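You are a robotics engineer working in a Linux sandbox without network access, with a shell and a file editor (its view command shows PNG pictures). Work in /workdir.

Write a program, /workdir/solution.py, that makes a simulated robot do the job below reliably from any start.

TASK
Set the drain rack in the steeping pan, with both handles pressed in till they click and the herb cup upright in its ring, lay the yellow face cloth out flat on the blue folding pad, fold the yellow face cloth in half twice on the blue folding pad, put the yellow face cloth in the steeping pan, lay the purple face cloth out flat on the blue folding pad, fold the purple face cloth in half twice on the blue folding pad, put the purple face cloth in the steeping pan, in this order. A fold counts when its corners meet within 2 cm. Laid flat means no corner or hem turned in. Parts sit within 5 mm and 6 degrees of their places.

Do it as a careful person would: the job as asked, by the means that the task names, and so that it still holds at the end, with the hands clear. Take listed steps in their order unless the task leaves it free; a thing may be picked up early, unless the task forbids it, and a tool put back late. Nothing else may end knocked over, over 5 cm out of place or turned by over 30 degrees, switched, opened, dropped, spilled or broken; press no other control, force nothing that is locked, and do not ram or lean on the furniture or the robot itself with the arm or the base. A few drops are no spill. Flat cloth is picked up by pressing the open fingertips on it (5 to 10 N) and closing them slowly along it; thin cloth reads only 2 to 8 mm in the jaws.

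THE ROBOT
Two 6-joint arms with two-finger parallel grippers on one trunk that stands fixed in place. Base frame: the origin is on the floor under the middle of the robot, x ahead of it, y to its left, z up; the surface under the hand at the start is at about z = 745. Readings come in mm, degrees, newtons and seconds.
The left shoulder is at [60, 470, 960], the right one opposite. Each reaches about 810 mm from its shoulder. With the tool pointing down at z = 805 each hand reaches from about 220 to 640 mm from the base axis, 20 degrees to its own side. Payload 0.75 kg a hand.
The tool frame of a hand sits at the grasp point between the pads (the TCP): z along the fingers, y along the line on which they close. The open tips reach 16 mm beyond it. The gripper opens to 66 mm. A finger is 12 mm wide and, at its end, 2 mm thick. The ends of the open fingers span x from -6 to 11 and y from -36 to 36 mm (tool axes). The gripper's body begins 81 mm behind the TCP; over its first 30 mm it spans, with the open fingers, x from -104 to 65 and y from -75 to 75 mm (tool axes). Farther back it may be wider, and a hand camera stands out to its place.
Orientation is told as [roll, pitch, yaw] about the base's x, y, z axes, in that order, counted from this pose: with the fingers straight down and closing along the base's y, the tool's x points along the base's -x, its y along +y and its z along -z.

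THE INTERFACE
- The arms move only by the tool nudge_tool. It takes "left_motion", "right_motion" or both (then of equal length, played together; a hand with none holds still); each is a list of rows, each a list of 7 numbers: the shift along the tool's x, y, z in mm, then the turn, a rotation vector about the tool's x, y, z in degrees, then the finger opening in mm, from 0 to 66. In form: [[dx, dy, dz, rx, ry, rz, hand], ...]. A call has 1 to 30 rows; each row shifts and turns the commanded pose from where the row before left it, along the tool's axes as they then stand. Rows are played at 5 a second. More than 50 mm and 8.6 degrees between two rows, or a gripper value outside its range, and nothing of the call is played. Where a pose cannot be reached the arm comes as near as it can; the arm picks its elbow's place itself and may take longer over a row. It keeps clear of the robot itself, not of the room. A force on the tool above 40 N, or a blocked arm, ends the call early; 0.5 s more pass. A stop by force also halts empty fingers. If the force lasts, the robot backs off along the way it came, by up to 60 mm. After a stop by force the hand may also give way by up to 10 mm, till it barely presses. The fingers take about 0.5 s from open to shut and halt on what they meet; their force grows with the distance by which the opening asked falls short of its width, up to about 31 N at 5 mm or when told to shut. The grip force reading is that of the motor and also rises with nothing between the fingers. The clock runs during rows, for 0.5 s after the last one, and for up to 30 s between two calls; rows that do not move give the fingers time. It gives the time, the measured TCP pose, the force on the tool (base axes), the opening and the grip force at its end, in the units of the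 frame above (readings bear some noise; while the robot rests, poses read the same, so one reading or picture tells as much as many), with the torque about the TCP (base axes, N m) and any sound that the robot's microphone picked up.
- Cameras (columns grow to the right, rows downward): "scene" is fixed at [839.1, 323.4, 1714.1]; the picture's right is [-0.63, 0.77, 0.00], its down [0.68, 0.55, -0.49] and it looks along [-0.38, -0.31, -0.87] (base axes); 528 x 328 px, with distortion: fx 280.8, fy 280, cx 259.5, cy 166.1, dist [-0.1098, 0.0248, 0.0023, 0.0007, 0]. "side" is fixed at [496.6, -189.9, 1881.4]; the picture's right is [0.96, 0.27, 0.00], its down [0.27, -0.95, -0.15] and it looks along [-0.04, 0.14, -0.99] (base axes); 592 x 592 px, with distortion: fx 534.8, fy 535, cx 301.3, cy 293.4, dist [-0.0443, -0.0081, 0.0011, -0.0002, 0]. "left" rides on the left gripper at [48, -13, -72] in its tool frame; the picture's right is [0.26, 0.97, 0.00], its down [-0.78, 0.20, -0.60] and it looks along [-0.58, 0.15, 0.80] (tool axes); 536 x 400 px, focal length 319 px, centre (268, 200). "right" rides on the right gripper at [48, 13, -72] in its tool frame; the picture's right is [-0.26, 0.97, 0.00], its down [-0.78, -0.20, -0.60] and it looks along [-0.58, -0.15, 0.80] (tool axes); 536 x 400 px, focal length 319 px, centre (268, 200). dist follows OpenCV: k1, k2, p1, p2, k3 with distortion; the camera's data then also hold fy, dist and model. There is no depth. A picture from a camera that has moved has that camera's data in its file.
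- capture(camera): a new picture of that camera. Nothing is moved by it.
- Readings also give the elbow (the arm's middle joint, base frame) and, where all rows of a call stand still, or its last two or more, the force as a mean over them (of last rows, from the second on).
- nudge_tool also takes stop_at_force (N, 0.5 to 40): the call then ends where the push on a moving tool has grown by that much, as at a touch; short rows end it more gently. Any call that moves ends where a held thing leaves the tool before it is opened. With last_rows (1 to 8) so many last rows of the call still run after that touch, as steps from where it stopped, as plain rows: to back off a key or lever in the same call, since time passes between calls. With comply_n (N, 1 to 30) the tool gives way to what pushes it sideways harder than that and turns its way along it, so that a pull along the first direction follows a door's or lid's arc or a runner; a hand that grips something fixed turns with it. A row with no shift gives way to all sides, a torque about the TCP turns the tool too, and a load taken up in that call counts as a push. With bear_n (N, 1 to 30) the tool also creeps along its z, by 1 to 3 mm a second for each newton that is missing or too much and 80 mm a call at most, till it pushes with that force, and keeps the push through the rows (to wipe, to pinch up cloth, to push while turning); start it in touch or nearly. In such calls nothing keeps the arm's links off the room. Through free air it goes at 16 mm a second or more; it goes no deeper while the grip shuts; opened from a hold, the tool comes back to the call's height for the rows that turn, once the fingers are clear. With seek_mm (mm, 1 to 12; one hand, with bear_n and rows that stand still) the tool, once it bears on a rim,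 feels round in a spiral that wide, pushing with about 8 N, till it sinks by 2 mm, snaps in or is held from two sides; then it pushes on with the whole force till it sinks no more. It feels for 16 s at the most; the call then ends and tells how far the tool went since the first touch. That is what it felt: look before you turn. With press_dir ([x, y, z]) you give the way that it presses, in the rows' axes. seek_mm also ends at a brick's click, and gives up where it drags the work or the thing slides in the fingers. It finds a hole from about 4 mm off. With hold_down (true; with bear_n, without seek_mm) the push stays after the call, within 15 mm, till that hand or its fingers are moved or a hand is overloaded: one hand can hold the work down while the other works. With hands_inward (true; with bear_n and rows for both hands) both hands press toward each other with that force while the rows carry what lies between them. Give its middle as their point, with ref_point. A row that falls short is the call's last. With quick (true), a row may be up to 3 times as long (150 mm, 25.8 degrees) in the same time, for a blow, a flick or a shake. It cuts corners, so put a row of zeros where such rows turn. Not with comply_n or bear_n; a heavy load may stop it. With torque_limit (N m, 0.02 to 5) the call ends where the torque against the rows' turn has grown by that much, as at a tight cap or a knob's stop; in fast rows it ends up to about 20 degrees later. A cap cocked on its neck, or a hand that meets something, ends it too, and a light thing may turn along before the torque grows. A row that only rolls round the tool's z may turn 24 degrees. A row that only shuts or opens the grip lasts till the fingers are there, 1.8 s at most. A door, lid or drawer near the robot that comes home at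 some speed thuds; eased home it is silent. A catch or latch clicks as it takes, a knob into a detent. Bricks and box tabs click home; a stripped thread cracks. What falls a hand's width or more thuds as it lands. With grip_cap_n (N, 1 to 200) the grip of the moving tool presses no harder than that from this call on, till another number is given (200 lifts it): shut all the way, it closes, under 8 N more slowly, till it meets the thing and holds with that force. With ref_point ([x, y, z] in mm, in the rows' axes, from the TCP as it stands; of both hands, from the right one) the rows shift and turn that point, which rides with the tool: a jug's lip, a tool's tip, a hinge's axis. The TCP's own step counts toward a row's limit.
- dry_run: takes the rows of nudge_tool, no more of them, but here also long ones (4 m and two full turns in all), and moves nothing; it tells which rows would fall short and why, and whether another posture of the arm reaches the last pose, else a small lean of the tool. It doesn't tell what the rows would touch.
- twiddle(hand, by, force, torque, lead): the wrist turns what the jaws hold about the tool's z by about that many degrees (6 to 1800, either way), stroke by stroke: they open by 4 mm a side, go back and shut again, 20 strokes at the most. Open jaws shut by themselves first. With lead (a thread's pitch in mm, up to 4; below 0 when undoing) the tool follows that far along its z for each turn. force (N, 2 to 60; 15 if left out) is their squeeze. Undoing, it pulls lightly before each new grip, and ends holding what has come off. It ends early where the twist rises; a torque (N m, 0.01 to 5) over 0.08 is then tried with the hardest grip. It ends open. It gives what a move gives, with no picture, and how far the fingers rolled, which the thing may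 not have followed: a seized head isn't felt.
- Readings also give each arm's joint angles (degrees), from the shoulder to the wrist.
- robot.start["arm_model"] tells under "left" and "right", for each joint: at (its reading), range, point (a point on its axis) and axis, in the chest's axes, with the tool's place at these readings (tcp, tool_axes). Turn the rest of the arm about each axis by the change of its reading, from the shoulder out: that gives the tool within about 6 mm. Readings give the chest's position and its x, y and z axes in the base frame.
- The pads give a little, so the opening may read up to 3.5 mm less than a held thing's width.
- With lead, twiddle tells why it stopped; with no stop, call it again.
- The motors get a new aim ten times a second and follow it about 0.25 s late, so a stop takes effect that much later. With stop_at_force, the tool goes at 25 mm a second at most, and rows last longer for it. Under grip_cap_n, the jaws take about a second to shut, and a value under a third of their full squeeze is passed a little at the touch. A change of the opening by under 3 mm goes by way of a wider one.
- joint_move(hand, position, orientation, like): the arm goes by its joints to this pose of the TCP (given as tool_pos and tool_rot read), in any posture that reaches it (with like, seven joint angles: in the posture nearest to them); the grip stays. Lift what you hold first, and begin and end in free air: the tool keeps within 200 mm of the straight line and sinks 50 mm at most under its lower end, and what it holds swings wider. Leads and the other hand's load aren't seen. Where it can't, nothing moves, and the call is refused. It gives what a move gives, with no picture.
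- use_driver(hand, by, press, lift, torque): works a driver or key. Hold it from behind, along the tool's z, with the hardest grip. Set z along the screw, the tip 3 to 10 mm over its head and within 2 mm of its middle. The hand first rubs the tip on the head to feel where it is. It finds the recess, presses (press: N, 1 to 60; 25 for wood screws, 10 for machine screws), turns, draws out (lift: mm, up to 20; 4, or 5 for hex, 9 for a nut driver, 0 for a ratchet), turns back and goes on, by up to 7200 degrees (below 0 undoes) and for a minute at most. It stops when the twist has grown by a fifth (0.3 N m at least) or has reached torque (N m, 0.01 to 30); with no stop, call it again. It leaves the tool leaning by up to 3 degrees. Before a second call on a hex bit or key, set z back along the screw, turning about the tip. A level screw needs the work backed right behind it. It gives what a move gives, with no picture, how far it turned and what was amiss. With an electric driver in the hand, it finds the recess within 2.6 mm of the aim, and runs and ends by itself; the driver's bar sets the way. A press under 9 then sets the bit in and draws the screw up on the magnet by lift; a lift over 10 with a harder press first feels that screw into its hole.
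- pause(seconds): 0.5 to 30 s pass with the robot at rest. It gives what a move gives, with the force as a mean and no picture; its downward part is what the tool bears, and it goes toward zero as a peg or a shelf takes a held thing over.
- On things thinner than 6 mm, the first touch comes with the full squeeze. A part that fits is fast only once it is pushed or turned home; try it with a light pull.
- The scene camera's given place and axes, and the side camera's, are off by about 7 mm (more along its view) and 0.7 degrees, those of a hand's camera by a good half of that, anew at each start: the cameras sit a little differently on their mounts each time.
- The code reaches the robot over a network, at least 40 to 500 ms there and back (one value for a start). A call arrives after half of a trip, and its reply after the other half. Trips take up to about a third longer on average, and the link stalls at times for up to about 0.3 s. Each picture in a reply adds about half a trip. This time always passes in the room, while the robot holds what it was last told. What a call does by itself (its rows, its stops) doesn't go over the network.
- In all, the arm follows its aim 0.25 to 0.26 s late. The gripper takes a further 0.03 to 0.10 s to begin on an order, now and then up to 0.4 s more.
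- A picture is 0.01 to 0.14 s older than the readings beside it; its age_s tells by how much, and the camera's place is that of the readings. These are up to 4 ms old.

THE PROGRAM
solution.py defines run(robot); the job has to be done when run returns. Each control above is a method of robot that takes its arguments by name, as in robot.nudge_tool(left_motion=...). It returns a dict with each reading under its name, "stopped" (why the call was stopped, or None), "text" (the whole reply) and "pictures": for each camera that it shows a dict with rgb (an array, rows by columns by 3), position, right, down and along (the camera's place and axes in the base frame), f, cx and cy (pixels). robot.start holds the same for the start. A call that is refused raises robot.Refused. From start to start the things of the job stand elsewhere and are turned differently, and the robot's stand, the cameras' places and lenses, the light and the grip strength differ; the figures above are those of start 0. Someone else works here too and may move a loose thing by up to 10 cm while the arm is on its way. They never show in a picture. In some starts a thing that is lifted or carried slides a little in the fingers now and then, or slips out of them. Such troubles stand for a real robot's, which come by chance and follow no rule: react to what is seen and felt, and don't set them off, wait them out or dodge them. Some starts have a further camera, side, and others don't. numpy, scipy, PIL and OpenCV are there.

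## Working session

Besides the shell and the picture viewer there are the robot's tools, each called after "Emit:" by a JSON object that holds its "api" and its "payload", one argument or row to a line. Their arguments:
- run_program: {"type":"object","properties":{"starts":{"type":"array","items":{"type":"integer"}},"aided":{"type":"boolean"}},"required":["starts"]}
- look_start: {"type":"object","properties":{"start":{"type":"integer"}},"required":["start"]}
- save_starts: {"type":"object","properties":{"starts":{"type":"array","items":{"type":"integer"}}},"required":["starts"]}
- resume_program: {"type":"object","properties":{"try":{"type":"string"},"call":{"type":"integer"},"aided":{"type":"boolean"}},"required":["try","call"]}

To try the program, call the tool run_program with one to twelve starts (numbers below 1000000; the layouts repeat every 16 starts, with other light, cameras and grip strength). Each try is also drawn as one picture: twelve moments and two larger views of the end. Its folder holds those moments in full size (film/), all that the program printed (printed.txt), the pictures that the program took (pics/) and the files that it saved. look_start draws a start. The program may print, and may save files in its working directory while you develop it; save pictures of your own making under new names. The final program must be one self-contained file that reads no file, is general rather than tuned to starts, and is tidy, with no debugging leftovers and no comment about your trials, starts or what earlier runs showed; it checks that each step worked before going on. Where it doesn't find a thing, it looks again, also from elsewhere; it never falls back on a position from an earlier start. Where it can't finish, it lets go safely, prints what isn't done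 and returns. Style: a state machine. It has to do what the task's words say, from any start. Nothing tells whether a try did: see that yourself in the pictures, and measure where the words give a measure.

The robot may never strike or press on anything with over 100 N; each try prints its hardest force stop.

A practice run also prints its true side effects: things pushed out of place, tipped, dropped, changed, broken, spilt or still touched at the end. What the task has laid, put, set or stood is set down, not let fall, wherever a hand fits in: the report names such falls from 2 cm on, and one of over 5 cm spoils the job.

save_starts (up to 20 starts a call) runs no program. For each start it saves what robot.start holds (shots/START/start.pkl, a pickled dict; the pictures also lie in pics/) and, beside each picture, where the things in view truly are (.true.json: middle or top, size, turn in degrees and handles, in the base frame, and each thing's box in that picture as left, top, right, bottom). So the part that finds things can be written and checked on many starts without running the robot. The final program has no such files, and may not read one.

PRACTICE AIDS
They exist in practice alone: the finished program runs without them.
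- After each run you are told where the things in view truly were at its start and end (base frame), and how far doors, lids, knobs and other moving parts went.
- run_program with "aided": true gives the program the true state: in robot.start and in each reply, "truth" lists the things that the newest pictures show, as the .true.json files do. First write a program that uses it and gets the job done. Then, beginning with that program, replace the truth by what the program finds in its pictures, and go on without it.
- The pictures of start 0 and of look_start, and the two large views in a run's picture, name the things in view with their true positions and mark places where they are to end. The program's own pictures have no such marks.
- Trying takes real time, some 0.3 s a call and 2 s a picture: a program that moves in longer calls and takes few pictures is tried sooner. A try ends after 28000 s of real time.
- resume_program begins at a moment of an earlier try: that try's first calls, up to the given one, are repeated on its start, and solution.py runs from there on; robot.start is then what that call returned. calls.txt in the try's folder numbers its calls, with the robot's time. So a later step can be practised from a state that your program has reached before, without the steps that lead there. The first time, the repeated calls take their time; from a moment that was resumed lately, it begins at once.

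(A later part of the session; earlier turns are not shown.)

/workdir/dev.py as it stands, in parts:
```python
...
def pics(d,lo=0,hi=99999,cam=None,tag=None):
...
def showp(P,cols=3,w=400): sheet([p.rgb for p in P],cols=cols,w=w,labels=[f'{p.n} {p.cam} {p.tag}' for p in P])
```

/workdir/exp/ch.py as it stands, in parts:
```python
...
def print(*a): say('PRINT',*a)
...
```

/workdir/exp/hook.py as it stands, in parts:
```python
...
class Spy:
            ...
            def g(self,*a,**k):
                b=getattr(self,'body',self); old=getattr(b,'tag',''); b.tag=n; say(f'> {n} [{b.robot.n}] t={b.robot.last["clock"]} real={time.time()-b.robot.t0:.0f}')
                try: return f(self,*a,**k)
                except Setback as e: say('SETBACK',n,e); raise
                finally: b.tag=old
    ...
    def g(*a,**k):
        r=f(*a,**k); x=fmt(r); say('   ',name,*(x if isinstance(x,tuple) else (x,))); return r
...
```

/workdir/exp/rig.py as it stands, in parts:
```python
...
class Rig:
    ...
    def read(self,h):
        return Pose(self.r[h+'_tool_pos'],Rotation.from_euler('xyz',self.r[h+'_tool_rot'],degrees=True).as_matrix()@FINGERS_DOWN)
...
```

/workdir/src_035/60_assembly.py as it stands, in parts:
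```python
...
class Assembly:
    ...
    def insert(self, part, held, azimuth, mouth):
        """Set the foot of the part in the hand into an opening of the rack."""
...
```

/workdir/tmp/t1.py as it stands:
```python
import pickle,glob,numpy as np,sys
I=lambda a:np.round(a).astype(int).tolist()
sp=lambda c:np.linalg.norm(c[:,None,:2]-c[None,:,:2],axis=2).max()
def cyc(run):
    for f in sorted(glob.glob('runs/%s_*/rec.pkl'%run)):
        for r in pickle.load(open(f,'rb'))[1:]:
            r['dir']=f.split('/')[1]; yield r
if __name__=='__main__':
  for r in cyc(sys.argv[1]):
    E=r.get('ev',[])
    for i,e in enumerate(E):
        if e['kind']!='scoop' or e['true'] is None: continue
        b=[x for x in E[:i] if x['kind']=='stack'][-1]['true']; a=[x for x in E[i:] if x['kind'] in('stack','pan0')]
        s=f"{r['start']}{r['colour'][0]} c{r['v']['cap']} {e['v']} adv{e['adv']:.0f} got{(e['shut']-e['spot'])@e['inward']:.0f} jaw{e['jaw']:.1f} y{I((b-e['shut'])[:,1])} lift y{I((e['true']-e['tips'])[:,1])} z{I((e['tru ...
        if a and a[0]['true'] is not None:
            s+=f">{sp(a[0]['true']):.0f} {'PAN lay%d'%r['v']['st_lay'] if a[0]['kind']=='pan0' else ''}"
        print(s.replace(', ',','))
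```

```bash
cd /workdir; grep -B4 "slipped out" runs/0{28,29,34,35,36}_*/dev.log | grep -v "PRINT\|^--" | grep "  P \|slipped\|>" | cut -c1-200 | sed 's/runs.//;s/.dev.log//' | head -60; cat tmp/v.py; cat dv.py | head -40
```

```text
028_start91-  P l corner [410, 344] 73 neat 3 hem 1 rel 75 tab 26 spot [394.1, 310.4] az -114 span 44 lean 12 off [-3.1, 1.3, -3.1] F [4.0, -3.0, 24.0] shut [-9.0, 4.1, -4.4] jaw 14.4
028_start91-  P r corner [299, 107] 57 neat 0 hem 1 rel -62 tab 26 spot [327.1, 132.9] az 62 span 44 lean 36 off [1.4, -0.4, 1.6] F [7.0, 19.0, 0.0] shut [9.0, -4.4, 3.1] jaw 6.3
028_start91:SETBACK spread the cloth slipped out of the fingers
028_start95-> hang [157] t=255.9 real=248
028_start95-  P l corner [377, 462] 95 neat 6 hem 1 rel 45 tab 26 spot [394.7, 450.1] az -76 span 44 lean 12 off [-4.0, 0.7, -3.7] F [5.0, 2.0, 20.0] shut [-13.5, -1.5, -5.4] jaw 1.9
028_start95:SETBACK hang the cloth slipped out of the fingers
029_start103-> spread [475] t=850.8 real=1804
029_start103-  P l corner [294, 139] 89 neat 9 hem 0 rel 48 tab 50 spot [323.5, 154.0] az -29 span 48 lean 12 off [1.6, -0.6, 2.7] F [-0.0, -0.0, 23.0] shut [3.5, 1.4, 2.8] jaw 22.3
029_start103-  P r corner [513, -14] 88 neat 9 hem 0 rel 65 tab 43 spot [498.5, 17.1] az 80 span 48 lean 36 off [7.6, -2.0, 2.5] F [22.0, 14.0, 2.0] shut [-5.0, 3.6, 2.2] jaw 10.2
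029_start103:SETBACK spread the cloth slipped out of the fingers
029_start107-> spread [543] t=847.4 real=1680
029_start107-  P l corner [459, 181] 84 neat 7 hem 0 rel -48 tab 59 spot [421.9, 154.0] az -90 span 44 lean 12 off [34.0, 20.5, 10.8] F [12.0, -8.0, -4.0] shut [32.1, 18.5, 10.9] jaw 2.9
029_start107-  P r corner [455, -88] 94 neat 8 hem 0 rel 41 tab 60 spot [418.1, -64.0] az 88 span 44 lean 12 off [-3.3, -1.3, 4.3] F [-14.0, -16.0, 20.0] shut [3.1, 2.5, 4.6] jaw 4.2
029_start107:SETBACK spread the cloth slipped out of the fingers
029_start97-> spread [741] t=1353.2 real=2783
029_start97-  P l corner [317, 125] 88 neat 7 hem 0 rel 50 tab 63 spot [358.1, 90.0] az -88 span 48 lean 12 off [-9.9, -10.4, 7.2] F [-8.0, 5.0, 7.0] shut [-8.9, -10.0, 6.9] jaw 11.7
029_start97-  P r corner [302, -153] 93 neat 7 hem 0 rel -45 tab 62 spot [342.2, -130.0] az 87 span 48 lean 12 off [-10.5, 6.2, 3.9] F [-10.0, -2.0, 29.0] shut [-5.4, 6.3, 4.2] jaw 21.0
029_start97:SETBACK spread the cloth slipped out of the fingers
034_start109-> spread [432] t=801.1 real=1258
034_start109-  P l corner [289, 138] 98 neat 8 hem 0 rel 50 tab 56 spot [328.7, 116.1] az -80 span 44 lean 12 off [1.3, -1.4, 4.3] F [3.0, -2.0, 24.0] shut [-0.3, -4.0, 4.7] jaw 11.6
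034_start109-  P r corner [311, -133] 98 neat 7 hem 0 rel -38 tab 61 spot [347.4, -104.0] az 98 span 44 lean 12 off [2.3, -0.3, 4.2] F [6.0, 1.0, 21.0] shut [-0.5, 2.1, 4.0] jaw 1.6
034_start109:SETBACK spread the cloth slipped out of the fingers
034_start115-> spread [547] t=988.2 real=1839
034_start115-  P l corner [305, 67] 84 neat 8 hem 0 rel 48 tab 60 spot [346.4, 42.0] az -83 span 44 lean 12 off [0.7, -0.4, 5.1] F [1.0, -2.0, 21.0] shut [-1.3, -2.5, 5.3] jaw 9.2
034_start115-  P r corner [330, -215] 94 neat 4 hem 0 rel -42 tab 59 spot [363.4, -182.0] az 98 span 44 lean 12 off [1.3, 0.2, 4.5] F [5.0, 1.0, 25.0] shut [-0.3, 1.3, 4.6] jaw 10.5
034_start115:SETBACK spread the cloth slipped out of the fingers
034_start117-> hang [140] t=217.9 real=262
034_start117-  P l corner [296, 419] 85 neat 6 hem 1 rel -30 tab 26 spot [317.0, 423.9] az 72 span 44 lean 12 off [1.6, -0.8, -2.5] F [6.0, -2.0, 22.0] shut [-4.6, 0.9, -3.9] jaw 20.6
034_start117:SETBACK hang the cloth slipped out of the fingers
034_start119-> spread [396] t=785.4 real=1289
034_start119-  P l corner [320, 195] 90 neat 8 hem 0 rel 43 tab 60 spot [357.9, 170.0] az -91 span 44 lean 12 off [1.6, 0.1, 5.1] F [3.0, 2.0, 30.0] shut [0.1, -0.7, 5.0] jaw 11.6
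034_start119-  P r corner [322, -77] 94 neat 8 hem 0 rel -41 tab 60 spot [359.9, -52.0] az 91 span 44 lean 12 off [1.4, 0.7, 3.4] F [7.0, 6.0, 17.0] shut [-0.2, 2.2, 3.4] jaw 4.5
034_start119:SETBACK spread the cloth slipped out of the fingers
035_start123-> hang [540] t=1153.4 real=2185
035_start123-  P l corner [317, -117] 65 neat 2 hem 1 rel -39 tab 26 spot [330.9, -97.5] az -71 span 44 lean 24 off [0.4, 2.7, 1.1] F [3.0, -6.0, 10.0] shut [1.3, 2.5, 0.2] jaw 12.9
035_start123:SETBACK hang the cloth slipped out of the fingers
035_start125-> spread [205] t=365.7 real=420
035_start125-  P l corner [293, 126] 93 neat 8 hem 0 rel 42 tab 60 spot [331.9, 100.0] az -90 span 44 lean 12 off [1.4, -0.3, 4.5] F [3.0, -3.0, 22.0] shut [0.3, -1.7, 4.3] jaw 10.2
035_start125-  P r corner [300, -143] 103 neat 5 hem 0 rel -41 tab 59 spot [338.1, -120.0] az 88 span 44 lean 12 off [1.4, 0.1, 3.7] F [5.0, 2.0, 24.0] shut [1.4, 1.7, 4.0] jaw 6.7
035_start125:SETBACK spread the cloth slipped out of the fingers
035_start129-> spread [494] t=874.4 real=1668
035_start129-  P l corner [434, 94] 85 neat 8 hem 0 rel -40 tab 62 spot [394.0, 72.0] az -90 span 44 lean 12 off [1.2, -1.0, 5.6] F [5.0, -6.0, 20.0] shut [-0.7, -1.8, 5.7] jaw 15.5
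035_start129-  P r corner [416, -176] 99 neat 7 hem 0 rel 39 tab 60 spot [380.4, -150.0] az 84 span 44 lean 12 off [1.1, 0.6, 3.8] F [5.0, 2.0, 23.0] shut [1.2, 1.5, 3.8] jaw 17.6
035_start129:SETBACK spread the cloth slipped out of the fingers
035_start131-> spread [317] t=642.3 real=921
035_start131-  P l corner [443, 63] 92 neat 8 hem 0 rel -40 tab 62 spot [401.9, 40.0] az -91 span 44 lean 12 off [-0.0, -1.3, 4.9] F [4.0, -3.0, 20.0] shut [-0.4, -2.6, 4.9] jaw 12.7
035_start131-  P r corner [430, -204] 90 neat 9 hem 0 rel 41 tab 62 spot [390.0, -180.0] az 90 span 44 lean 12 off [2.1, 1.0, 4.4] F [1.0, -2.0, 25.0] shut [0.2, 1.8, 4.3] jaw 19.1
035_start131:SETBACK spread the cloth slipped out of the fingers
036_start133-  P l corner [564, 169] 85 neat 6 hem 1 rel -53 tab 26 spot [554.6, 144.9] az -85 span 44 lean 36 shut [-1.3, 2.6, 2.5] jaw 3.8
036_start133-  P r corner [594, -107] 87 neat 8 hem 1 rel 18 tab 26 spot [579.9, -97.5] az 59 span 44 lean 36 shut [1.3, -1.7, 1.5] jaw 2.0
036_start133:SETBACK spread the cloth slipped out of the fingers
from dv import *
import sys
run,lo,hi=sys.argv[1],int(sys.argv[2]),int(sys.argv[3])
cam=sys.argv[4].split(',') if len(sys.argv)>4 and sys.argv[4]!='-' else None
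P=pics(run,lo,hi,cam)
cols=int(sys.argv[5]) if len(sys.argv)>5 else 4
w=int(sys.argv[6]) if len(sys.argv)>6 else 380
showp(P[:24],cols,w); print(len(P))
from dev import *
for f in sorted(glob.glob('/workdir/src/[2-9]*.py')): exec(open(f).read())
```

```bash
cd /workdir; cat > tmp/b3.py <<'E'
import sys; sys.path.insert(0,'tmp')
from t1 import *
for r in cyc('036'):
    E=r.get('ev',[]); S=[e for e in E if e['kind']=='stack' and e['true'] is not None]; G=[e for e in E if e['kind']=='held' and e['true'] is not None]; M=[e for e in E if e['kind']=='mid' and e['true'] is not None]
    if not S or not G: continue
    S=S[0]; A=S['axes']; s=S['true']@A.T; g=G[-1]['true']; m=M[-1]['true']; H=[e for e in E if e['kind']=='hem'][-1]['true']; t=G[-1]['tips']
    print(r['start'],r['colour'][0],S['n'],'j%.1f'%r['fold_twice_Pl']['jaw'],'L',I(A@(H[2]-H[3])),'lifted',I(A@(m[2]-m[3])),I(m[2:,2]),'held',I(A@(g[2]-g[3])),I(g[2:,2]),'Bm-tips',I(A@(g[3]-t)),I(t[2]),'b',I(s[2]-s[3]),'z',I(S['true'][:,2]),'dBm',I(s[3]-A@g[3]),'dTm',I(s[2]-A@g[2]))
E
timeout 100 ./py tmp/b3.py | sed 's/, /,/g'
```

```text
132 y 349 j4.3 L [4,-13] lifted [5,-11] [772,762] held [-74,-61] [792,788] Bm-tips [13,46] 781 b [11,-18] z [752,761,768,774] dBm [-85,-61] dTm [0,-18]
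132 y 587 j6.8 L [5,-14] lifted [2,-11] [777,773] held [4,-35] [802,790] Bm-tips [-62,16] 780 b [8,-17] z [754,758,769,773] dBm [-3,-50] dTm [1,-32]
132 y 708 j5.4 L [5,-14] lifted [0,-14] [791,778] held [5,-7] [801,792] Bm-tips [-66,-8] 787 b [5,-17] z [757,759,759,770] dBm [0,-26] dTm [0,-36]
133 y 243 j4.5 L [12,-11] lifted [11,-6] [786,766] held [14,-5] [797,787] Bm-tips [-63,-2] 779 b [14,-23] z [752,757,764,772] dBm [-1,-10] dTm [-1,-28]
133 y 376 j6.4 L [14,-13] lifted [1,-21] [791,784] held [11,-25] [805,793] Bm-tips [-61,13] 780 b [12,-16] z [755,756,759,775] dBm [-1,-47] dTm [0,-38]
133 y 563 j4.1 L [4,-11] lifted [-3,-8] [780,771] held [-3,-12] [791,786] Bm-tips [-61,-8] 783 b [-3,-16] z [752,757,760,768] dBm [-5,-7] dTm [-4,-11]
135 y 240 j6.9 L [6,-13] lifted [-4,-14] [780,768] held [-70,-69] [790,778] Bm-tips [9,41] 780 b [-62,-85] z [754,762,766,796] dBm [-6,2] dTm [2,-14]
135 y 406 j6.4 L [3,-14] lifted [-13,-12] [785,783] held [-10,-15] [790,800] Bm-tips [-52,-10] 780 b [-7,-5] z [752,763,766,775] dBm [-6,-24] dTm [-3,-14]
135 p 604 j4.6 L [6,-16] lifted [1,-25] [783,775] held [7,-10] [791,789] Bm-tips [-66,-18] 783 b [5,-13] z [752,752,757,766] dBm [-1,-8] dTm [-3,-11]
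136 y 264 j5.3 L [5,-10] lifted [4,-15] [779,767] held [8,-10] [791,783] Bm-tips [-63,-14] 782 b [9,-19] z [753,761,762,770] dBm [-2,-3] dTm [-1,-12]
136 y 371 j3.9 L [-1,-9] lifted [-2,-3] [776,772] held [-7,-11] [798,797] Bm-tips [-47,-15] 778 b [0,-17] z [752,761,761,771] dBm [-12,-15] dTm [-5,-21]
136 y 517 j5.9 L [2,-11] lifted [-9,-17] [786,776] held [-7,-38] [792,800] Bm-tips [-54,16] 778 b [4,-14] z [752,757,763,770] dBm [-10,-43] dTm [0,-19]
136 p 662 j5.0 L [-4,-13] lifted [-11,-14] [784,779] held [-5,-17] [787,792] Bm-tips [-56,-7] 780 b [-5,-14] z [756,759,764,771] dBm [-3,-14] dTm [-2,-11]
136 p 789 j4.3 L [-1,-12] lifted [-2,-8] [786,774] held [1,-15] [796,795] Bm-tips [-55,-1] 780 b [1,-18] z [757,763,764,773] dBm [-5,-18] dTm [-5,-21]
138 y 262 j6.6 L [4,-9] lifted [-5,-9] [775,768] held [-23,-56] [798,790] Bm-tips [-38,39] 779 b [5,-10] z [753,758,765,769] dBm [-27,-74] dTm [1,-28]
138 p 425 j6.4 L [-4,-16] lifted [-14,-13] [783,783] held [1,-28] [804,779] Bm-tips [-60,12] 772 b [-3,-9] z [753,757,758,771] dBm [-3,-68] dTm [-7,-49]
138 p 539 j4.4 L [3,-15] lifted [-6,-13] [781,780] held [2,-9] [796,787] Bm-tips [-63,-8] 779 b [3,-19] z [752,764,771,772] dBm [-4,-7] dTm [-3,-17]
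138 p 698 j4.0 L [-13,-14] lifted [-18,-11] [784,781] held [-11,-20] [789,791] Bm-tips [-48,-2] 780 b [-14,-13] z [752,756,762,773] dBm [0,-18] dTm [-3,-11]
139 y 217 j5.4 L [-4,-14] lifted [-8,-9] [775,773] held [-5,-15] [785,792] Bm-tips [-56,-9] 779 b [-4,-13] z [754,758,763,770] dBm [-5,-10] dTm [-4,-8]
139 p 359 j4.6 L [2,-14] lifted [-3,-17] [779,773] held [1,-5] [792,789] Bm-tips [-59,-11] 780 b [3,-14] z [756,757,766,771] dBm [-1,-11] dTm [1,-20]
139 p 499 j4.5 L [2,-10] lifted [3,-5] [777,768] held [4,-9] [791,781] Bm-tips [-63,2] 778 b [5,-28] z [752,755,758,774] dBm [-2,-2] dTm [-1,-21]
139 p 674 j4.9 L [-2,-10] lifted [-1,-8] [795,789] held [2,-8] [810,804] Bm-tips [-69,0] 789 b [5,-16] z [753,760,766,775] dBm [0,-33] dTm [2,-41]
139 p 787 j4.6 L [2,-16] lifted [6,-9] [777,773] held [6,-9] [789,786] Bm-tips [-66,-11] 780 b [6,-16] z [755,757,766,772] dBm [-1,-7] dTm [-1,-14]
140 y 265 j6.8 L [-2,-10] lifted [-11,-21] [797,787] held [-23,-63] [807,780] Bm-tips [-41,48] 780 b [4,-12] z [752,760,766,779] dBm [-27,-83] dTm [0,-32]
140 p 403 j4.0 L [2,-12] lifted [2,-10] [789,776] held [0,-9] [793,786] Bm-tips [-63,-7] 780 b [1,-18] z [753,758,764,769] dBm [-3,-8] dTm [-2,-17]
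141 y 288 j4.1 L [-2,-11] lifted [-5,-9] [781,780] held [0,-8] [796,788] Bm-tips [-59,-9] 781 b [0,-17] z [756,759,767,771] dBm [-2,-10] dTm [-2,-19]
141 y 428 j6.8 L [0,-12] lifted [-4,-9] [791,788] held [-2,-27] [807,801] Bm-tips [-56,15] 778 b [4,-12] z [754,758,765,772] dBm [-8,-53] dTm [-2,-38]
141 p 601 j6.8 L [-3,-14] lifted [-8,-17] [795,781] held [-4,-30] [807,781] Bm-tips [-59,31] 779 b [3,-6] z [754,759,764,776] dBm [-9,-65] dTm [-2,-41]
142 y 303 j3.8 L [-2,-16] lifted [-2,-11] [779,769] held [-6,-18] [794,800] Bm-tips [-57,8] 778 b [1,-21] z [752,757,762,769] dBm [-10,-17] dTm [-3,-21]
142 y 405 j4.3 L [-9,-17] lifted [-13,-6] [789,775] held [-16,-25] [797,790] Bm-tips [-46,17] 778 b [-15,-17] z [752,758,764,778] dBm [-3,-28] dTm [-2,-20]
142 y 519 j4.2 L [8,-12] lifted [7,-12] [782,770] held [7,-10] [795,790] Bm-tips [-63,-6] 779 b [-1,-16] z [752,760,765,776] dBm [4,-10] dTm [-4,-16]
142 y 627 j4.0 L [9,-13] lifted [6,-12] [784,767] held [7,-13] [796,793] Bm-tips [-62,-5] 781 b [3,-16] z [752,765,771,782] dBm [2,-16] dTm [-2,-19]
143 y 307 j4.8 L [4,-11] lifted [7,-8] [777,772] held [5,-8] [799,795] Bm-tips [-60,-7] 781 b [6,-12] z [753,760,762,772] dBm [-1,-17] dTm [0,-22]
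143 y 432 j4.2 L [-3,-16] lifted [-9,-12] [783,784] held [-8,-13] [803,804] Bm-tips [-52,-2] 792 b [-2,-14] z [757,761,768,772] dBm [-3,-29] dTm [3,-30]
143 y 587 j6.0 L [6,-9] lifted [0,-13] [764,763] held [3,-9] [772,776] Bm-tips [-61,-13] 779 b [4,-10] z [753,762,768,772] dBm [-1,-1] dTm [0,-2]
143 p 750 j4.2 L [5,-14] lifted [0,-8] [793,791] held [1,-6] [793,791] Bm-tips [-67,-5] 787 b [3,-15] z [759,760,766,771] dBm [-4,-7] dTm [-2,-16]
```

```bash
cd /workdir; grep -ln "stroke" tmp/*.py | tr '\n' ' '; grep -n -i "stroke\|def " exp/c9.py | cut -c1-220 | head -30; grep -h -A3 "> stroke" runs/027_start7[2-4]/dev.log | cut -c1-220 | head -30
```

```text
tmp/75_cloth_021.py tmp/a8.py tmp/ed1.py tmp/ed2.py tmp/s1.py tmp/t3.py tmp/t4.py tmp/u3.py 3:def variant(W):
5:def true_corners(W): return W.true[W.ix]-W.off
6:_stroke=Laundry.stroke
7:def stroke2(W,S,layers):
8:    v=dict(k_press=pick((2.5,4,6)),k_inset=pick((20,34)),k_open=pick((0,18))); W.__dict__.update(v); W.stroked={}
9:    try: _stroke(W,S,layers)
11:        for h,L in W.stroked.items(): say('  K',h.side[0],v,'want',S[h][2][:2],'z',L[0][0][2]-PAD_Z,*[x for p,F in L for x in((p-L[0][0]).round(),F.round())])
12:        REC[-1]['looks'][-1]['stroke']=dict(v=v,**{h.side[0]:dict(want=S[h][2],path=L) for h,L in W.stroked.items()}); rec()
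13:Laundry.stroke=stroke2
14:def even_hem(J):
19:    if J.strokes and (np.abs(e).max()<4.5 or J.strokes>=4): return State.FOLD_TWICE
20:    if not J.strokes and np.abs(e).max()<9: e=e+DICE.uniform(-12,12,2)
21:    J.strokes+=1; W.even_hem(e); return State.EVEN_HEM
22:def even_corners(J):
26:    if J.strokes and (np.abs(e).max()<3.5 or J.strokes>=4): return State.STOW
27:    if not J.strokes and np.abs(e).max()<7: e=e+level(DICE.uniform(-10,10,2),0)
28:    J.strokes+=1; W.stroke({J.body.right:(c[3],W.axes,-e)},4); return State.EVEN_CORNERS
> stroke [404] t=723.2 real=899
  K r {'k_press': 4, 'k_inset': 34, 'k_open': 18} want [0.4, 7.3] z 4.6 [0.0, 0.0, 0.0] [6.0, 7.0, 14.0] [3.0, 5.0, 0.0] [-10.0, -15.0, 11.0] [3.0, 5.0, -0.0] [5.0, 0.0, 16.0] [3.0, 8.0, 1.0] [-7.0, -18.0, 9.0]
  K l {'k_press': 4, 'k_inset': 34, 'k_open': 18} want [-0.6, 7.3] z 6.5 [0.0, 0.0, 0.0] [11.0, -13.0, 0.0] [-1.0, 6.0, 0.0] [10.0, -18.0, 0.0]
I [414] EVEN_HEM area 50 flat False unseen 0 [[296, -159], [434, -179], [431, 127], [296, 110]] [9, 0, 0, 8]
--
> stroke [414] t=736.6 real=925
  K r {'k_press': 2.5, 'k_inset': 20, 'k_open': 18} want [-8.0, -7.0] z 5.5 [0.0, 0.0, 0.0] [6.0, 5.0, 6.0] [-5.0, -7.0, 1.0] [11.0, 11.0, -1.0] [-8.0, -9.0, -0.0] [9.0, 8.0, 5.0]
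  K l {'k_press': 2.5, 'k_inset': 20, 'k_open': 18} want [-7.0, -7.0] z 6.5 [0.0, 0.0, 0.0] [6.0, -7.0, 8.0] [-1.0, -3.0, 0.0] [-6.0, 16.0, 9.0] [-2.0, -4.0, -1.0] [12.0, -3.0, 8.0] [-7.0, -6.0, -0.0] [8.0, 1.0, 4.0]
I [425] EVEN_HEM area 50 flat False unseen 0 [[296, -170], [437, -158], [430, 129], [292, 110]] [7, 9, 0, 7]
--
> stroke [443] t=789.5 real=1031
  K r {'k_press': 6, 'k_inset': 20, 'k_open': 18} want [-8.0, -0.0] z 10.7 [0.0, 0.0, 0.0] [12.0, 16.0, 8.0] [-1.0, 0.0, 0.0] [14.0, 14.0, 6.0] [-7.0, -3.0, -0.0] [8.0, 4.0, 6.0] [-7.0, -2.0, 1.0] [-3.0, -15.0, 9.0]
I [454] EVEN_CORNERS area 25 flat False unseen 0 [[296, -83], [444, -73], [434, 41], [298, 53]] [7, 6, 4, 7]
  C  [[292, -74, 752], [293, -79, 757], [294, -86, 762], [296, -73, 771]] sides [7, 8, 15, 19] open 0.26 top 785.0
--
> stroke [235] t=442.5 real=597
  K r {'k_press': 2.5, 'k_inset': 20, 'k_open': 18} want [10.1, -7.0] z 9.0 [0.0, 0.0, 0.0] [1.0, 3.0, 5.0] [3.0, -4.0, -4.0] [1.0, 14.0, 6.0] [20.0, -13.0, 1.0] [-11.0, -12.0, 3.0] [12.0, -9.0, -3.0] [11.0, 8.0, 3.0]
  K l {'k_press': 2.5, 'k_inset': 20, 'k_open': 18} want [-2.9, -3.0] z 6.4 [0.0, 0.0, 0.0] [10.0, -8.0, 1.0] [0.0, 0.0, -1.0] [8.0, -7.0, 11.0] [0.0, -3.0, 1.0] [-8.0, 12.0, 7.0] [-4.0, -1.0, 0.0] [13.0, -9.0, -2.0]
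I [245] EVEN_HEM area 51 flat False unseen 0 [[329, -120], [470, -118], [473, 175], [333, 156]] [8, 9, 0, 9]
--
> stroke [245] t=456.7 real=624
  K r {'k_press': 6, 'k_inset': 34, 'k_open': 0} want [7.1, -2.0] z 4.2 [0.0, 0.0, 0.0] [8.0, 9.0, 7.0] [1.0, 0.0, -1.0] [2.0, 9.0, 16.0] [12.0, -3.0, 1.0] [-13.0, -10.0, 8.0] [11.0, -3.0, 0.0] [9.0, 13.0, 11.0]
  K l {'k_press': 6, 'k_inset': 34, 'k_open': 0} want [0.1, -1.0] z 5.3 [0.0, 0.0, 0.0] [11.0, -10.0, 9.0] [1.0, 0.0, -0.0] [5.0, -6.0, 18.0]
I [256] EVEN_HEM area 52 flat False unseen 0 [[336, -123], [472, -99], [464, 176], [334, 157]] [8, 0, 0, 8]
--
> stroke [272] t=507.7 real=719
  K r {'k_press': 6, 'k_inset': 20, 'k_open': 18} want [6.4, -5.1] z 11.3 [0.0, 0.0, 0.0] [12.0, 18.0, 3.0] [1.0, 0.0, -1.0] [4.0, 15.0, 9.0] [1.0, 0.0, -1.0] [2.0, 17.0, 12.0] [4.0, -4.0, -1.0] [-6.0, 9.0, 10.0]
I [283] EVEN_CORNERS area 25 flat False unseen 0 [[339, -87], [488, -72], [483, 36], [334, 47]] [4, 7, 3, 8]
  C  [[331, -79, 752], [333, -82, 757], [336, -92, 762], [336, -81, 770]] sides [6, 11, 13, 18] open 0.27 top 787.0
--
```

```bash
cd /workdir; cat > tmp/b4.py <<'E'
import sys; sys.path.insert(0,'tmp')
from t1 import *
for r in cyc('027'):
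    L=r['looks']; ix=r['ix']
    for p,q in zip(L,L[1:]):
        if p['state']=='EVEN_CORNERS' and 'stroke' in p and p['true'] is not None and q['true'] is not None:
            a,b=p['true'][ix],q['true'][ix]; k=p['stroke']; path=k['r']['path']
            print(r['start'],list(k['v'].values()),'moved',I((path[-1][0]-path[0][0])[:2]),'before',I((a-a[0])[1:,:2]),'sum',I((a[1]-a[0]+a[2]-a[3])[1]),'d',I((b-a)[:,:2]),'w%.0f>%.0f'%(sp(a),sp(b)))
E
timeout 100 ./py tmp/b4.py | sed 's/, /,/g'
```

```text
72 [6,20,18] moved [-7,-2] before [[5,-4],[8,-9],[13,5]] sum -18 d [[0,0],[-4,-1],[-6,-3],[-9,-4]] w15>13
73 [6,20,18] moved [4,-4] before [[1,-2],[3,-10],[4,4]] sum -16 d [[0,-1],[1,-2],[2,-4],[1,-7]] w14>14
73 [6,20,18] moved [0,4] before [[2,-3],[5,-13],[5,-2]] sum -14 d [[0,0],[0,0],[-1,0],[-4,1]] w14>14
73 [2.5,20,0] moved [0,5] before [[2,-3],[4,-13],[1,-1]] sum -15 d [[0,0],[-1,-1],[-2,0],[-4,0]] w14>13
73 [2.5,34,0] moved [3,5] before [[1,-4],[2,-13],[-3,-1]] sum -16 d [[0,0],[0,0],[0,0],[1,1]] w13>14
73 [2.5,20,18] moved [7,13] before [[1,-3],[-1,-15],[-2,3]] sum -21 d [[0,-1],[2,6],[2,7],[1,7]] w18>18
74 [4,34,18] moved [3,-24] before [[4,-24],[-4,6],[-2,18]] sum -36 d [[1,0],[13,-25],[9,-28],[4,-28]] w42>52
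74 [6,34,18] moved [3,-6] before [[16,-49],[4,-22],[1,-10]] sum -61 d [[0,0],[3,-2],[2,-3],[3,-5]] w52>54
74 [6,34,18] moved [3,-7] before [[19,-51],[6,-25],[4,-15]] sum -61 d [[0,0],[1,-1],[0,-2],[2,-9]] w54>56
74 [4,20,18] moved [4,-2] before [[20,-52],[6,-27],[6,-24]] sum -55 d [[0,0],[0,-1],[0,0],[4,-2]] w56>57
75 [6,20,0] moved [-11,-8] before [[0,2],[4,-10],[1,9]] sum -17 d [[0,0],[-6,-4],[-8,-5],[-14,-8]] w19>18
75 [4,20,0] moved [8,5] before [[-6,-2],[-4,-15],[-13,1]] sum -18 d [[0,0],[2,0],[2,1],[3,0]] w18>17
75 [6,34,0] moved [5,5] before [[-4,-2],[-2,-14],[-10,1]] sum -17 d [[0,1],[1,1],[0,0],[-1,1]] w17>18
75 [4,20,18] moved [6,5] before [[-3,-2],[-2,-15],[-11,1]] sum -18 d [[0,0],[0,-1],[1,1],[0,0]] w18>18
75 [6,34,0] moved [2,1] before [[-4,4],[2,-3],[-2,15]] sum -14 d [[0,0],[0,0],[0,0],[-1,-1]] w18>18
75 [2.5,20,18] moved [-2,-4] before [[-4,4],[2,-3],[-3,14]] sum -13 d [[0,0],[-2,-5],[-2,-7],[-4,-8]] w18>17
76 [6,20,18] moved [8,3] before [[2,-1],[-3,-5],[0,9]] sum -15 d [[-1,0],[0,-1],[2,0],[0,-1]] w14>13
76 [4,34,0] moved [-12,6] before [[-1,-11],[10,-15],[5,1]] sum -27 d [[0,0],[-3,0],[-9,0],[-15,1]] w18>20
77 [2.5,20,18] moved [-8,-10] before [[2,0],[13,5],[6,20]] sum -15 d [[0,0],[0,-1],[-1,-1],[-7,-8]] w21>15
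77 [4,20,18] moved [-5,-8] before [[2,-1],[12,4],[-1,12]] sum -9 d [[0,0],[-1,0],[-3,-2],[-5,-2]] w15>17
77 [6,34,18] moved [-1,-5] before [[1,-1],[9,2],[-6,10]] sum -9 d [[0,0],[0,-4],[0,-5],[0,-5]] w17>17
77 [4,34,0] moved [0,-2] before [[1,-5],[9,-3],[-6,5]] sum -13 d [[0,0],[0,-1],[1,-2],[0,0]] w17>19
77 [4,20,18] moved [-9,0] before [[5,-3],[12,-9],[11,4]] sum -16 d [[0,0],[-1,-1],[-5,-2],[-11,-3]] w15>14
78 [4,34,18] moved [-4,-9] before [[0,1],[5,6],[3,14]] sum -7 d [[0,-1],[0,-4],[-2,-4],[-3,-9]] w14>8
78 [4,34,18] moved [1,-5] before [[0,-2],[3,3],[0,6]] sum -5 d [[0,0],[0,-4],[0,-5],[-1,-6]] w8>6
78 [2.5,34,0] moved [4,-18] before [[-6,-2],[-11,10],[-4,21]] sum -13 d [[1,-1],[4,-10],[4,-14],[4,-16]] w23>17
78 [2.5,34,18] moved [3,-8] before [[-3,-11],[-8,-3],[-1,6]] sum -20 d [[0,0],[0,0],[0,0],[3,-6]] w17>12
78 [2.5,20,0] moved [2,-3] before [[-3,-11],[-8,-3],[2,0]] sum -14 d [[0,0],[0,0],[0,-1],[0,-3]] w12>11
79 [6,20,0] moved [-4,-8] before [[4,-2],[8,0],[5,15]] sum -17 d [[-1,-4],[-4,-10],[-3,-12],[-7,-12]] w17>17
79 [4,34,0] moved [-3,-5] before [[1,-8],[6,-8],[-1,7]] sum -23 d [[0,0],[0,-2],[-1,-2],[-1,-3]] w17>16
79 [2.5,34,18] moved [-4,-16] before [[0,0],[7,7],[5,25]] sum -18 d [[0,0],[-1,-10],[-3,-14],[-4,-15]] w25>20
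79 [2.5,34,0] moved [-2,-9] before [[-1,-10],[4,-7],[1,10]] sum -27 d [[0,0],[0,-2],[0,-3],[-1,-4]] w20>18
80 [2.5,34,18] moved [0,-8] before [[2,1],[2,0],[-5,19]] sum -18 d [[0,0],[3,-11],[2,-11],[-1,-13]] w20>20
80 [2.5,20,18] moved [2,-2] before [[5,-10],[4,-11],[-6,6]] sum -27 d [[0,0],[1,-2],[2,-2],[1,-3]] w20>19
81 [4,34,0] moved [7,2] before [[-3,-7],[0,-6],[-3,9]] sum -22 d [[0,0],[1,0],[2,-4],[2,-5]] w16>14
82 [6,34,0] moved [4,-5] before [[2,-5],[5,-4],[-2,9]] sum -18 d [[0,0],[2,-3],[1,-3],[-1,-5]] w15>14
82 [6,34,18] moved [-4,-1] before [[4,-4],[8,-6],[8,8]] sum -18 d [[0,0],[-1,-1],[-2,-1],[-6,-2]] w14>14
```

```bash
cd /workdir; cat > tmp/b5.py <<'E'
from dv import *
P=[]
for s,n in ((133,243),(139,499),(141,288),(142,303),(141,601),(143,587),(136,264),(138,539)):
    Q=pics('036_start%d'%s,n-1,n)
    P+=Q[-1:]
showp(P,4,440)
E
timeout 100 ./py tmp/b5.py
```

```text
(no output)
```

View /workdir/tmp/a.png

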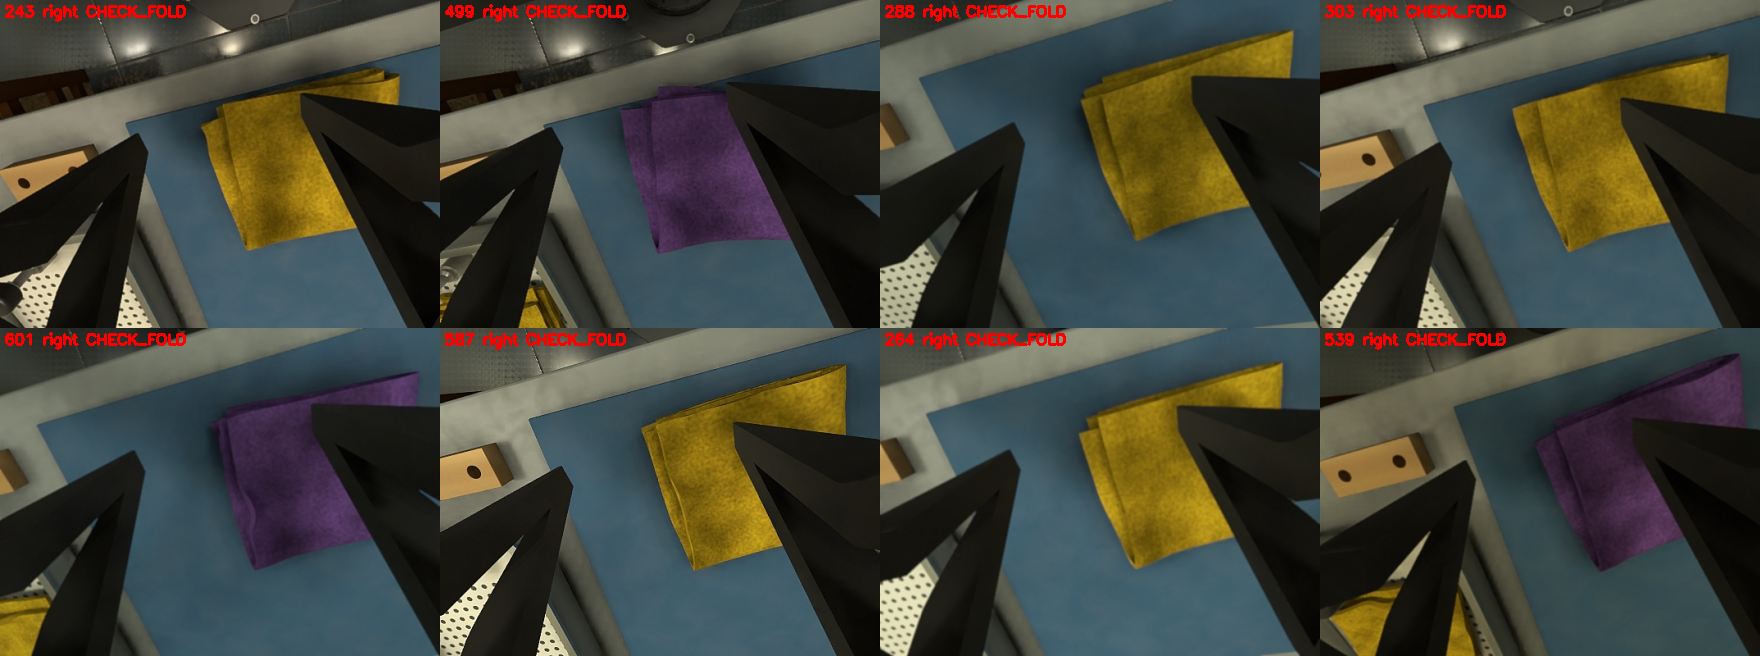

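```bash
cd /workdir; for d in src_027 src_028 src_029 src_034 src_035; do echo $d; grep -n -A9 "def take_end" $d/75_cloth.py | grep "Pinch(\|opening\|point =" | cut -c1-200; grep "^END_PINCHES" $d/75_cloth.py; done; for c in c9 c10 c11 c12 c13; do grep -A3 "def variant" exp/$c.py | cut -c1-330; done
cat > tmp/b6.py <<'E'
import glob,re,collections
T=collections.defaultdict(list)
for f in sorted(glob.glob('runs/0[23]*/dev.log')):
    run=f[5:8]
    if run<'027': continue
    L=open(f).read().split('\n'); cap=re.findall(r"'cap': (\d+)",'\n'.join(L)); last=''; k=0
    for i,l in enumerate(L):
        if l.startswith('> '): last=l.split()[1]
        if l.startswith('  P l scoop') and last=='fold_twice':
            T[run,cap[0] if cap else 0,re.search(r'span (\d+)',l)[1],re.search(r'roll (\S+)',l)[1],k%3 if run>='029' else 0].append(float(l.split('jaw')[1]))
            k=k+1 if any('just the two' in x or 'caught no' in x for x in L[i+1:i+3]) else 0
for k in sorted(T): print(k,sorted(T[k]))
E
./py tmp/b6.py
```

```text
src_027
src_028
src_029
END_PINCHES = ((54.0, 32.0, 5.0, 0.0, 5.0), (66.0, 24.0, 5.0, 0.0, 11.0), (54.0, 32.0, 7.0, 3.0, 13.0))
src_034
538-        plan = Pinch(hand, point - 4 * inward, inward, *manner, leans=[3])
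541-        if not 3.0 < hand.opening < 5.6:
END_PINCHES = ((66.0, 24.0, 5.0, 0.0, 13.0), (54.0, 32.0, 5.0, 0.0, 2.0), (66.0, 24.0, 7.0, 3.0, 16.0))
src_035
532-        point = self.edge_point(self.corners[3] + 0.23 * SIDE * self.axes[0], inward)
533-        plan = Pinch(hand, point - 4 * inward, inward, *END_PINCHES[self.rejects % len(END_PINCHES)], leans=[self.f_lean])
536-        if not 3.0 < hand.opening < 7.8:
END_PINCHES = ((66.0, 24.0, 5.0, 0.0), (66.0, 24.0, 7.0, 3.0), (54.0, 32.0, 5.0, 0.0))
def variant(W):
    v=dict(st_share=pick((.15,.25)),st_gap=pick((6,12)),st_roll=pick((24,29))); v['st_carry']=v['st_lay']=pick((0,12,24)); W.__dict__.update(v); return v
def true_corners(W): return W.true[W.ix]-W.off
_stroke=Laundry.stroke
def variant(W):
    v=dict(st_roll=pick((22,27)),st_press=pick((3.5,6)),st_short=pick((10,4)),st_still=pick((0,.4))); v['st_lay']=v['st_roll']-pick((0,10))
    v['f_span'],v['f_roll'],v['f_press'],v['f_advance'],v['f_flap']=pick(((54,32,5,0,11),(54,32,5,6,14),(54,32,7,3,13),(66,24,5,0,14)))
    v['cap']=W.cap; W.__dict__.update(v); return v
def variant(W):
    v=dict(st_roll=pick((16,21,26)),st_still=pick((.4,.4,1)),f_first=pick((0,1))); v['st_lay']=v['st_roll']
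    v['cap']=W.cap; W.__dict__.update(v); return v
def tc(W):
def variant(W):
    v=dict(st_near=pick((1,1,0)),st_roll=pick((18,23)),st_more=pick((0,7)),st_still=.4,f_roll=pick((26,34)),f_short=pick((6,14)),f_high=pick((32,32,38)))
    v['st_lay']=v['st_roll']+pick((0,15)); v['f_shift']=vec(3,0) if v['st_near'] else vec(0,3)
    v['cap']=W.cap; W.__dict__.update(v); return v
def variant(W):
    v=dict(st_beside=pick((13,28)),st_more=pick((0,6)),st_lay=pick((8,20)),st_high=pick((13,21)),st_push=pick((0,10)),f_roll=pick((24,32)),f_lean=pick((3,12,12)),f_high=32)
    v['cap']=W.cap; W.__dict__.update(v); return v
def tc(W):
('027', 0, '54', '0', 0) [2.3, 2.4, 2.4, 2.4, 2.4, 2.4, 2.5, 2.5, 2.5, 2.5, 2.5, 2.5, 2.6, 2.6, 2.9, 2.9, 3.2, 3.3, 3.3, 3.4, 3.4, 3.5, 3.6, 3.6, 3.7, 3.8, 3.9, 3.9, 3.9, 3.9, 4.0, 4.0, 4.1, 4.2, 4.4, 5.3]
('028', '12', '54', '0', 0) [3.9, 4.0, 4.1, 4.3, 4.3, 4.4, 4.4, 4.4, 4.5, 4.5, 4.6, 6.7]
('028', '12', '66', '0', 0) [4.6]
('028', '200', '54', '0', 0) [0.0, 2.2, 2.2, 2.5, 2.5, 2.6, 2.8, 3.3, 3.7, 3.8, 3.9, 4.0, 4.1, 4.2, 4.4, 6.5, 7.0]
('028', '200', '66', '0', 0) [3.8, 4.2, 4.2]
('029', '12', '54', '0', 0) [0.0, 3.7, 4.1, 4.3, 4.4, 4.5, 4.6, 4.7]
('029', '12', '66', '0', 0) [4.3, 4.4, 4.7, 4.7, 4.7]
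('029', '12', '66', '0', 1) [17.5]
('029', '200', '54', '0', 0) [0.0, 0.0, 0.0, 2.4, 3.3]
('029', '200', '54', '0', 1) [0.0, 3.3, 5.9]
('029', '200', '54', '0', 2) [0.0, 0.0]
('029', '200', '66', '0', 0) [0.0, 0.1, 3.8, 3.9, 4.1, 4.3, 4.3, 5.5, 5.9]
('029', '200', '66', '0', 1) [0.0, 0.0, 2.5]
('034', '12', '54', '0', 1) [4.7, 4.9, 5.2, 6.2, 6.3, 6.5, 6.5, 6.6, 6.7, 6.8, 7.0, 11.5, 13.1]
('034', '12', '66', '0', 0) [4.7, 4.8, 4.9, 4.9, 5.0, 5.1, 5.3, 5.8, 6.1, 6.1, 6.1, 6.1, 6.2, 6.6, 6.9, 7.0, 7.1, 7.1, 7.2, 7.3]
('034', '12', '66', '0', 2) [6.0, 6.5, 6.5, 6.6, 6.6, 7.0, 7.1, 7.1, 7.8, 9.2]
('034', '200', '54', '0', 1) [4.5, 4.5, 4.6, 5.7, 5.8, 6.0, 6.0, 6.1, 6.1, 6.8, 7.7, 8.4]
('034', '200', '66', '0', 0) [4.1, 4.2, 4.3, 4.3, 4.4, 4.5, 4.9, 5.3, 5.4, 6.0, 6.0, 6.1, 6.1, 6.2, 6.2, 6.2, 6.3, 6.4, 6.4, 6.5, 6.5, 6.6, 6.7, 8.3]
('034', '200', '66', '0', 2) [5.4, 6.4, 6.5, 6.5, 6.5, 6.7, 6.8, 6.9, 7.2]
('035', '12', '66', '0', 0) [4.4, 4.7, 4.8, 5.2, 5.2, 5.5, 6.2, 6.2, 6.3, 6.4, 6.4, 7.0]
('035', '200', '66', '0', 0) [3.8, 3.9, 3.9, 3.9, 4.0, 4.1, 4.2, 4.3, 4.3, 5.7, 6.3, 6.5, 8.3]
('035', '200', '66', '0', 1) [6.3]
('036', '200', '66', '0', 0) [3.8, 3.9, 4.0, 4.0, 4.0, 4.0, 4.1, 4.1, 4.2, 4.2, 4.2, 4.3, 4.3, 4.3, 4.4, 4.5, 4.5, 4.6, 4.6, 4.6, 4.8, 5.0, 5.3, 5.4, 5.4, 5.9, 6.0, 6.4, 6.4, 6.4, 6.6, 6.8, 6.8, 6.9, 8.0, 8.2, 8.3, 8.6]
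('036', '200', '66', '0', 1) [4.9, 6.8, 6.8, 9.0]
```

```bash
cd /workdir; awk '/== cloth purple/{p=1} p' runs/036_start135/dev.log | grep "  N \|SW" | cut -c1-150; cat src/72_weave.py; grep -n -A32 "^def outline_corner" src/70_cloth_vision.py src/72_weave.py | head -5
```

```text
  N flat err [[-2, -1], [0, -4], [17, 22], [-2, 2]] true [[273, 11], [247, 277], [-5, 273]] wide 382 401
  N hem err [[-1, 0], [0, -2], [-5, 3], [1, 1]] true [[-2, -18], [-5, 249], [-24, 266]] wide 284 287
  SW 0.4 [312.8, 143.2, 763.0]
  N hem err [[-1, -4], [0, 0], [3, 6], [0, 1]] true [[1, -14], [-19, 249], [-28, 265]] wide 280 281
  SW 0.4 [295.5, 129.4, 763.0]
  SW 0.3 None
  SW 0.4 [298.5, 138.5, 763.0]
  N hem err [[0, -15], [0, 1], [-4, 4], [2, 2]] true [[2, -15], [-27, 246], [-31, 263]] wide 279 280
  N hem err [[0, -24], [1, 0], [-4, 3], [1, 2]] true [[3, -24], [-24, 247], [-30, 263]] wide 288 290
  SW 0.4 [303.1, 140.0, 763.0]
  N hem err [[0, -23], [2, 1], [-4, 3], [1, 2]] true [[2, -24], [-23, 248], [-30, 263]] wide 288 289
  SW 0.4 [302.2, 137.7, 763.0]
  N hem err [[0, -23], [2, 0], [-4, 2], [1, 2]] true [[2, -24], [-24, 247], [-30, 263]] wide 288 290
  N mid err [[-4, -11], [0, 0], [-4, 15], [-2, 15]] true [[-2, -5], [-18, 251], [-21, 267]] wide 272 293
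  N mid err [[1, -22], [2, -1], [-3, 27], [-2, 19]] true [[3, -22], [-20, 243], [-22, 267]] wide 290 310
  N mid err [[3, -22], [3, -2], [-3, 28], [-2, 19]] true [[5, -22], [-19, 242], [-21, 267]] wide 290 311
  N held err [[3, -21], [3, -3], [-36, 276], [-30, 282]] true [[5, -21], [14, -5], [7, 5]] wide 26 312
  N held err [[3, -21], [3, -3], [-36, 286], [-30, 292]] true [[5, -21], [14, -15], [7, -5]] wide 21 312
  N held err [[3, -21], [3, -3], [-38, 290], [-32, 296]] true [[5, -21], [16, -19], [9, -9]] wide 24 312
  N stack err [[3, -21], [3, -3], [-6, -1], [-2, 0]] true [[5, -21], [13, -30], [8, -17]] wide 32 14
  N scoop err [[-34, -24], [-16, -9], [-28, -4], [-31, 1]] true [[-13, -18], [-2, -30], [0, -21]] wide 30 14
  N pan0 err [[-31, -2], [-14, -12], [-7, -1], [-4, -4]] true [[-21, 5], [-34, -5], [-23, -1]] wide 34 14
  N pan1 err [[-31, -2], [-14, -12], [-7, -1], [-4, -4]] true [[-21, 5], [-34, -5], [-23, -1]] wide 34 14


# ---------------------------------------------------------------- finding the corners of a folded cloth

SWATCH, SEARCH = 26, 40


def hem_offsets(picture, field, starts, inward):
    """How far inward from each start the cloth begins, for those starts where that shows."""
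    across = np.arange(-36, 36, 0.5)
    values = sample(field, picture.project(starts[:, None] + across[:, None] * inward))
    first = np.argmax(ndimage.minimum_filter1d(np.nan_to_num(values), 5, origin=-2) > 0, 1)
    return across[first[(first > 4) & (values[np.arange(len(starts)), first - 4] < 0)]]


def outline_corner(picture, colour, guess, axes, reach=(np.arange(6, 25, 3), np.arange(6, 25, 3))):
    """Where a picture shows the outline's corner, near a guess and at its height; each hem is sought that far from it."""
    field = colour_field(picture, colour)
    for _ in range(3):
        for (inward, hem), along in zip((axes, axes[::-1]), reach):
            offsets = hem_offsets(picture, field, guess + along[:, None] * hem, inward)
            if 2 * len(offsets) < len(along):
                return None
            guess = guess + inward * np.median(offsets)
    return guess


def lower_corner(picture, colour, guess, axes):
    """The outline's corner where the lowest layer may stand out by no more than a narrow strip along its near hem."""
    return outline_corner(picture, colour, level(guess, CLOTH_Z + 2), axes, (np.arange(6, 19, 3), vec(2.5, 3, 3.5)))


def pattern(picture, cloth, middle, axes, half):
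    """The cloth's mottle on a level grid of millimetres, at even contrast; zero off the cloth, and faint along dark hems."""
    steps = np.arange(-half, half + 1.0)
    pixels = picture.project(middle + np.dstack(np.meshgrid(steps, steps)) @ axes)
    shown = cv2.erode((sample(cloth, pixels) > 0.3).astype(np.uint8), disc(4)).astype(np.float32)
    if not shown.any():
        return shown

    def smooth(values, blur):
        return cv2.GaussianBlur(values * shown, (0, 0), blur) / (cv2.GaussianBlur(shown, (0, 0), blur) + 1e-4)

    bright = np.log(np.nan_to_num(sample(picture.rgb, pixels)).sum(-1) + 8).astype(np.float32)
    mottle = (smooth(bright, 1.1) - smooth(bright, 4.0)) * shown
    contrast = np.sqrt(smooth(mottle ** 2, 4.5) + 1e-8)
    return (mottle / contrast * np.minimum(1, 1.5 * np.median(contrast[shown > 0]) / contrast) ** 2).astype(np.float32)


class Swatch:
    """The pattern at some insets from one corner of a flat cloth. It shows on both faces; axes run along the two hems."""

    def __init__(self, pictures, colour, corner, axes, insets=((30, 30),)):
        self.colour, self.inset, self.patterns = colour, np.mean(insets, 0), []
        for picture in pictures:
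            seen, cloth = outline_corner(picture, colour, corner, axes), colour_field(picture, colour)
            for inset in np.array(insets) if seen is not None else ():
                known = pattern(picture, cloth, seen + inset @ axes, axes, SWATCH + 10)[10:-10, 10:-10]
                if np.mean(known != 0) > 0.65:
                    self.patterns.append((inset, known))

    def find(self, pictures, guess, axes):
        """Where the corner lies now, near a guess and at its height; None if the pattern does not show there."""
        matches, middle = [(0, None)], guess + self.inset @ axes
        for picture in pictures:
            cloth = colour_field(picture, self.colour)
            for angle in range(-14, 15, 2):
                turned = axes @ turn(UP * angle).T
                around = pattern(picture, cloth, middle, turned, SWATCH + SEARCH)
                for inset, known in self.patterns:
                    _, score, _, at = cv2.minMaxLoc(cv2.matchTemplate(around, known, cv2.TM_CCORR_NORMED))
                    matches.append((score, middle + (vec(*at) - SEARCH - inset) @ turned))
        self.score, corner = max(matches, key=lambda match: match[0])
        return corner if self.score > 0.33 else None
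src/72_weave.py:16:def outline_corner(picture, colour, guess, axes, reach=(np.arange(6, 25, 3), np.arange(6, 25, 3))):
src/72_weave.py-17-    """Where a picture shows the outline's corner, near a guess and at its height; each hem is sought that far from it."""
src/72_weave.py-18-    field = colour_field(picture, colour)
src/72_weave.py-19-    for _ in range(3):
src/72_weave.py-20-        for (inward, hem), along in zip((axes, axes[::-1]), reach):
```

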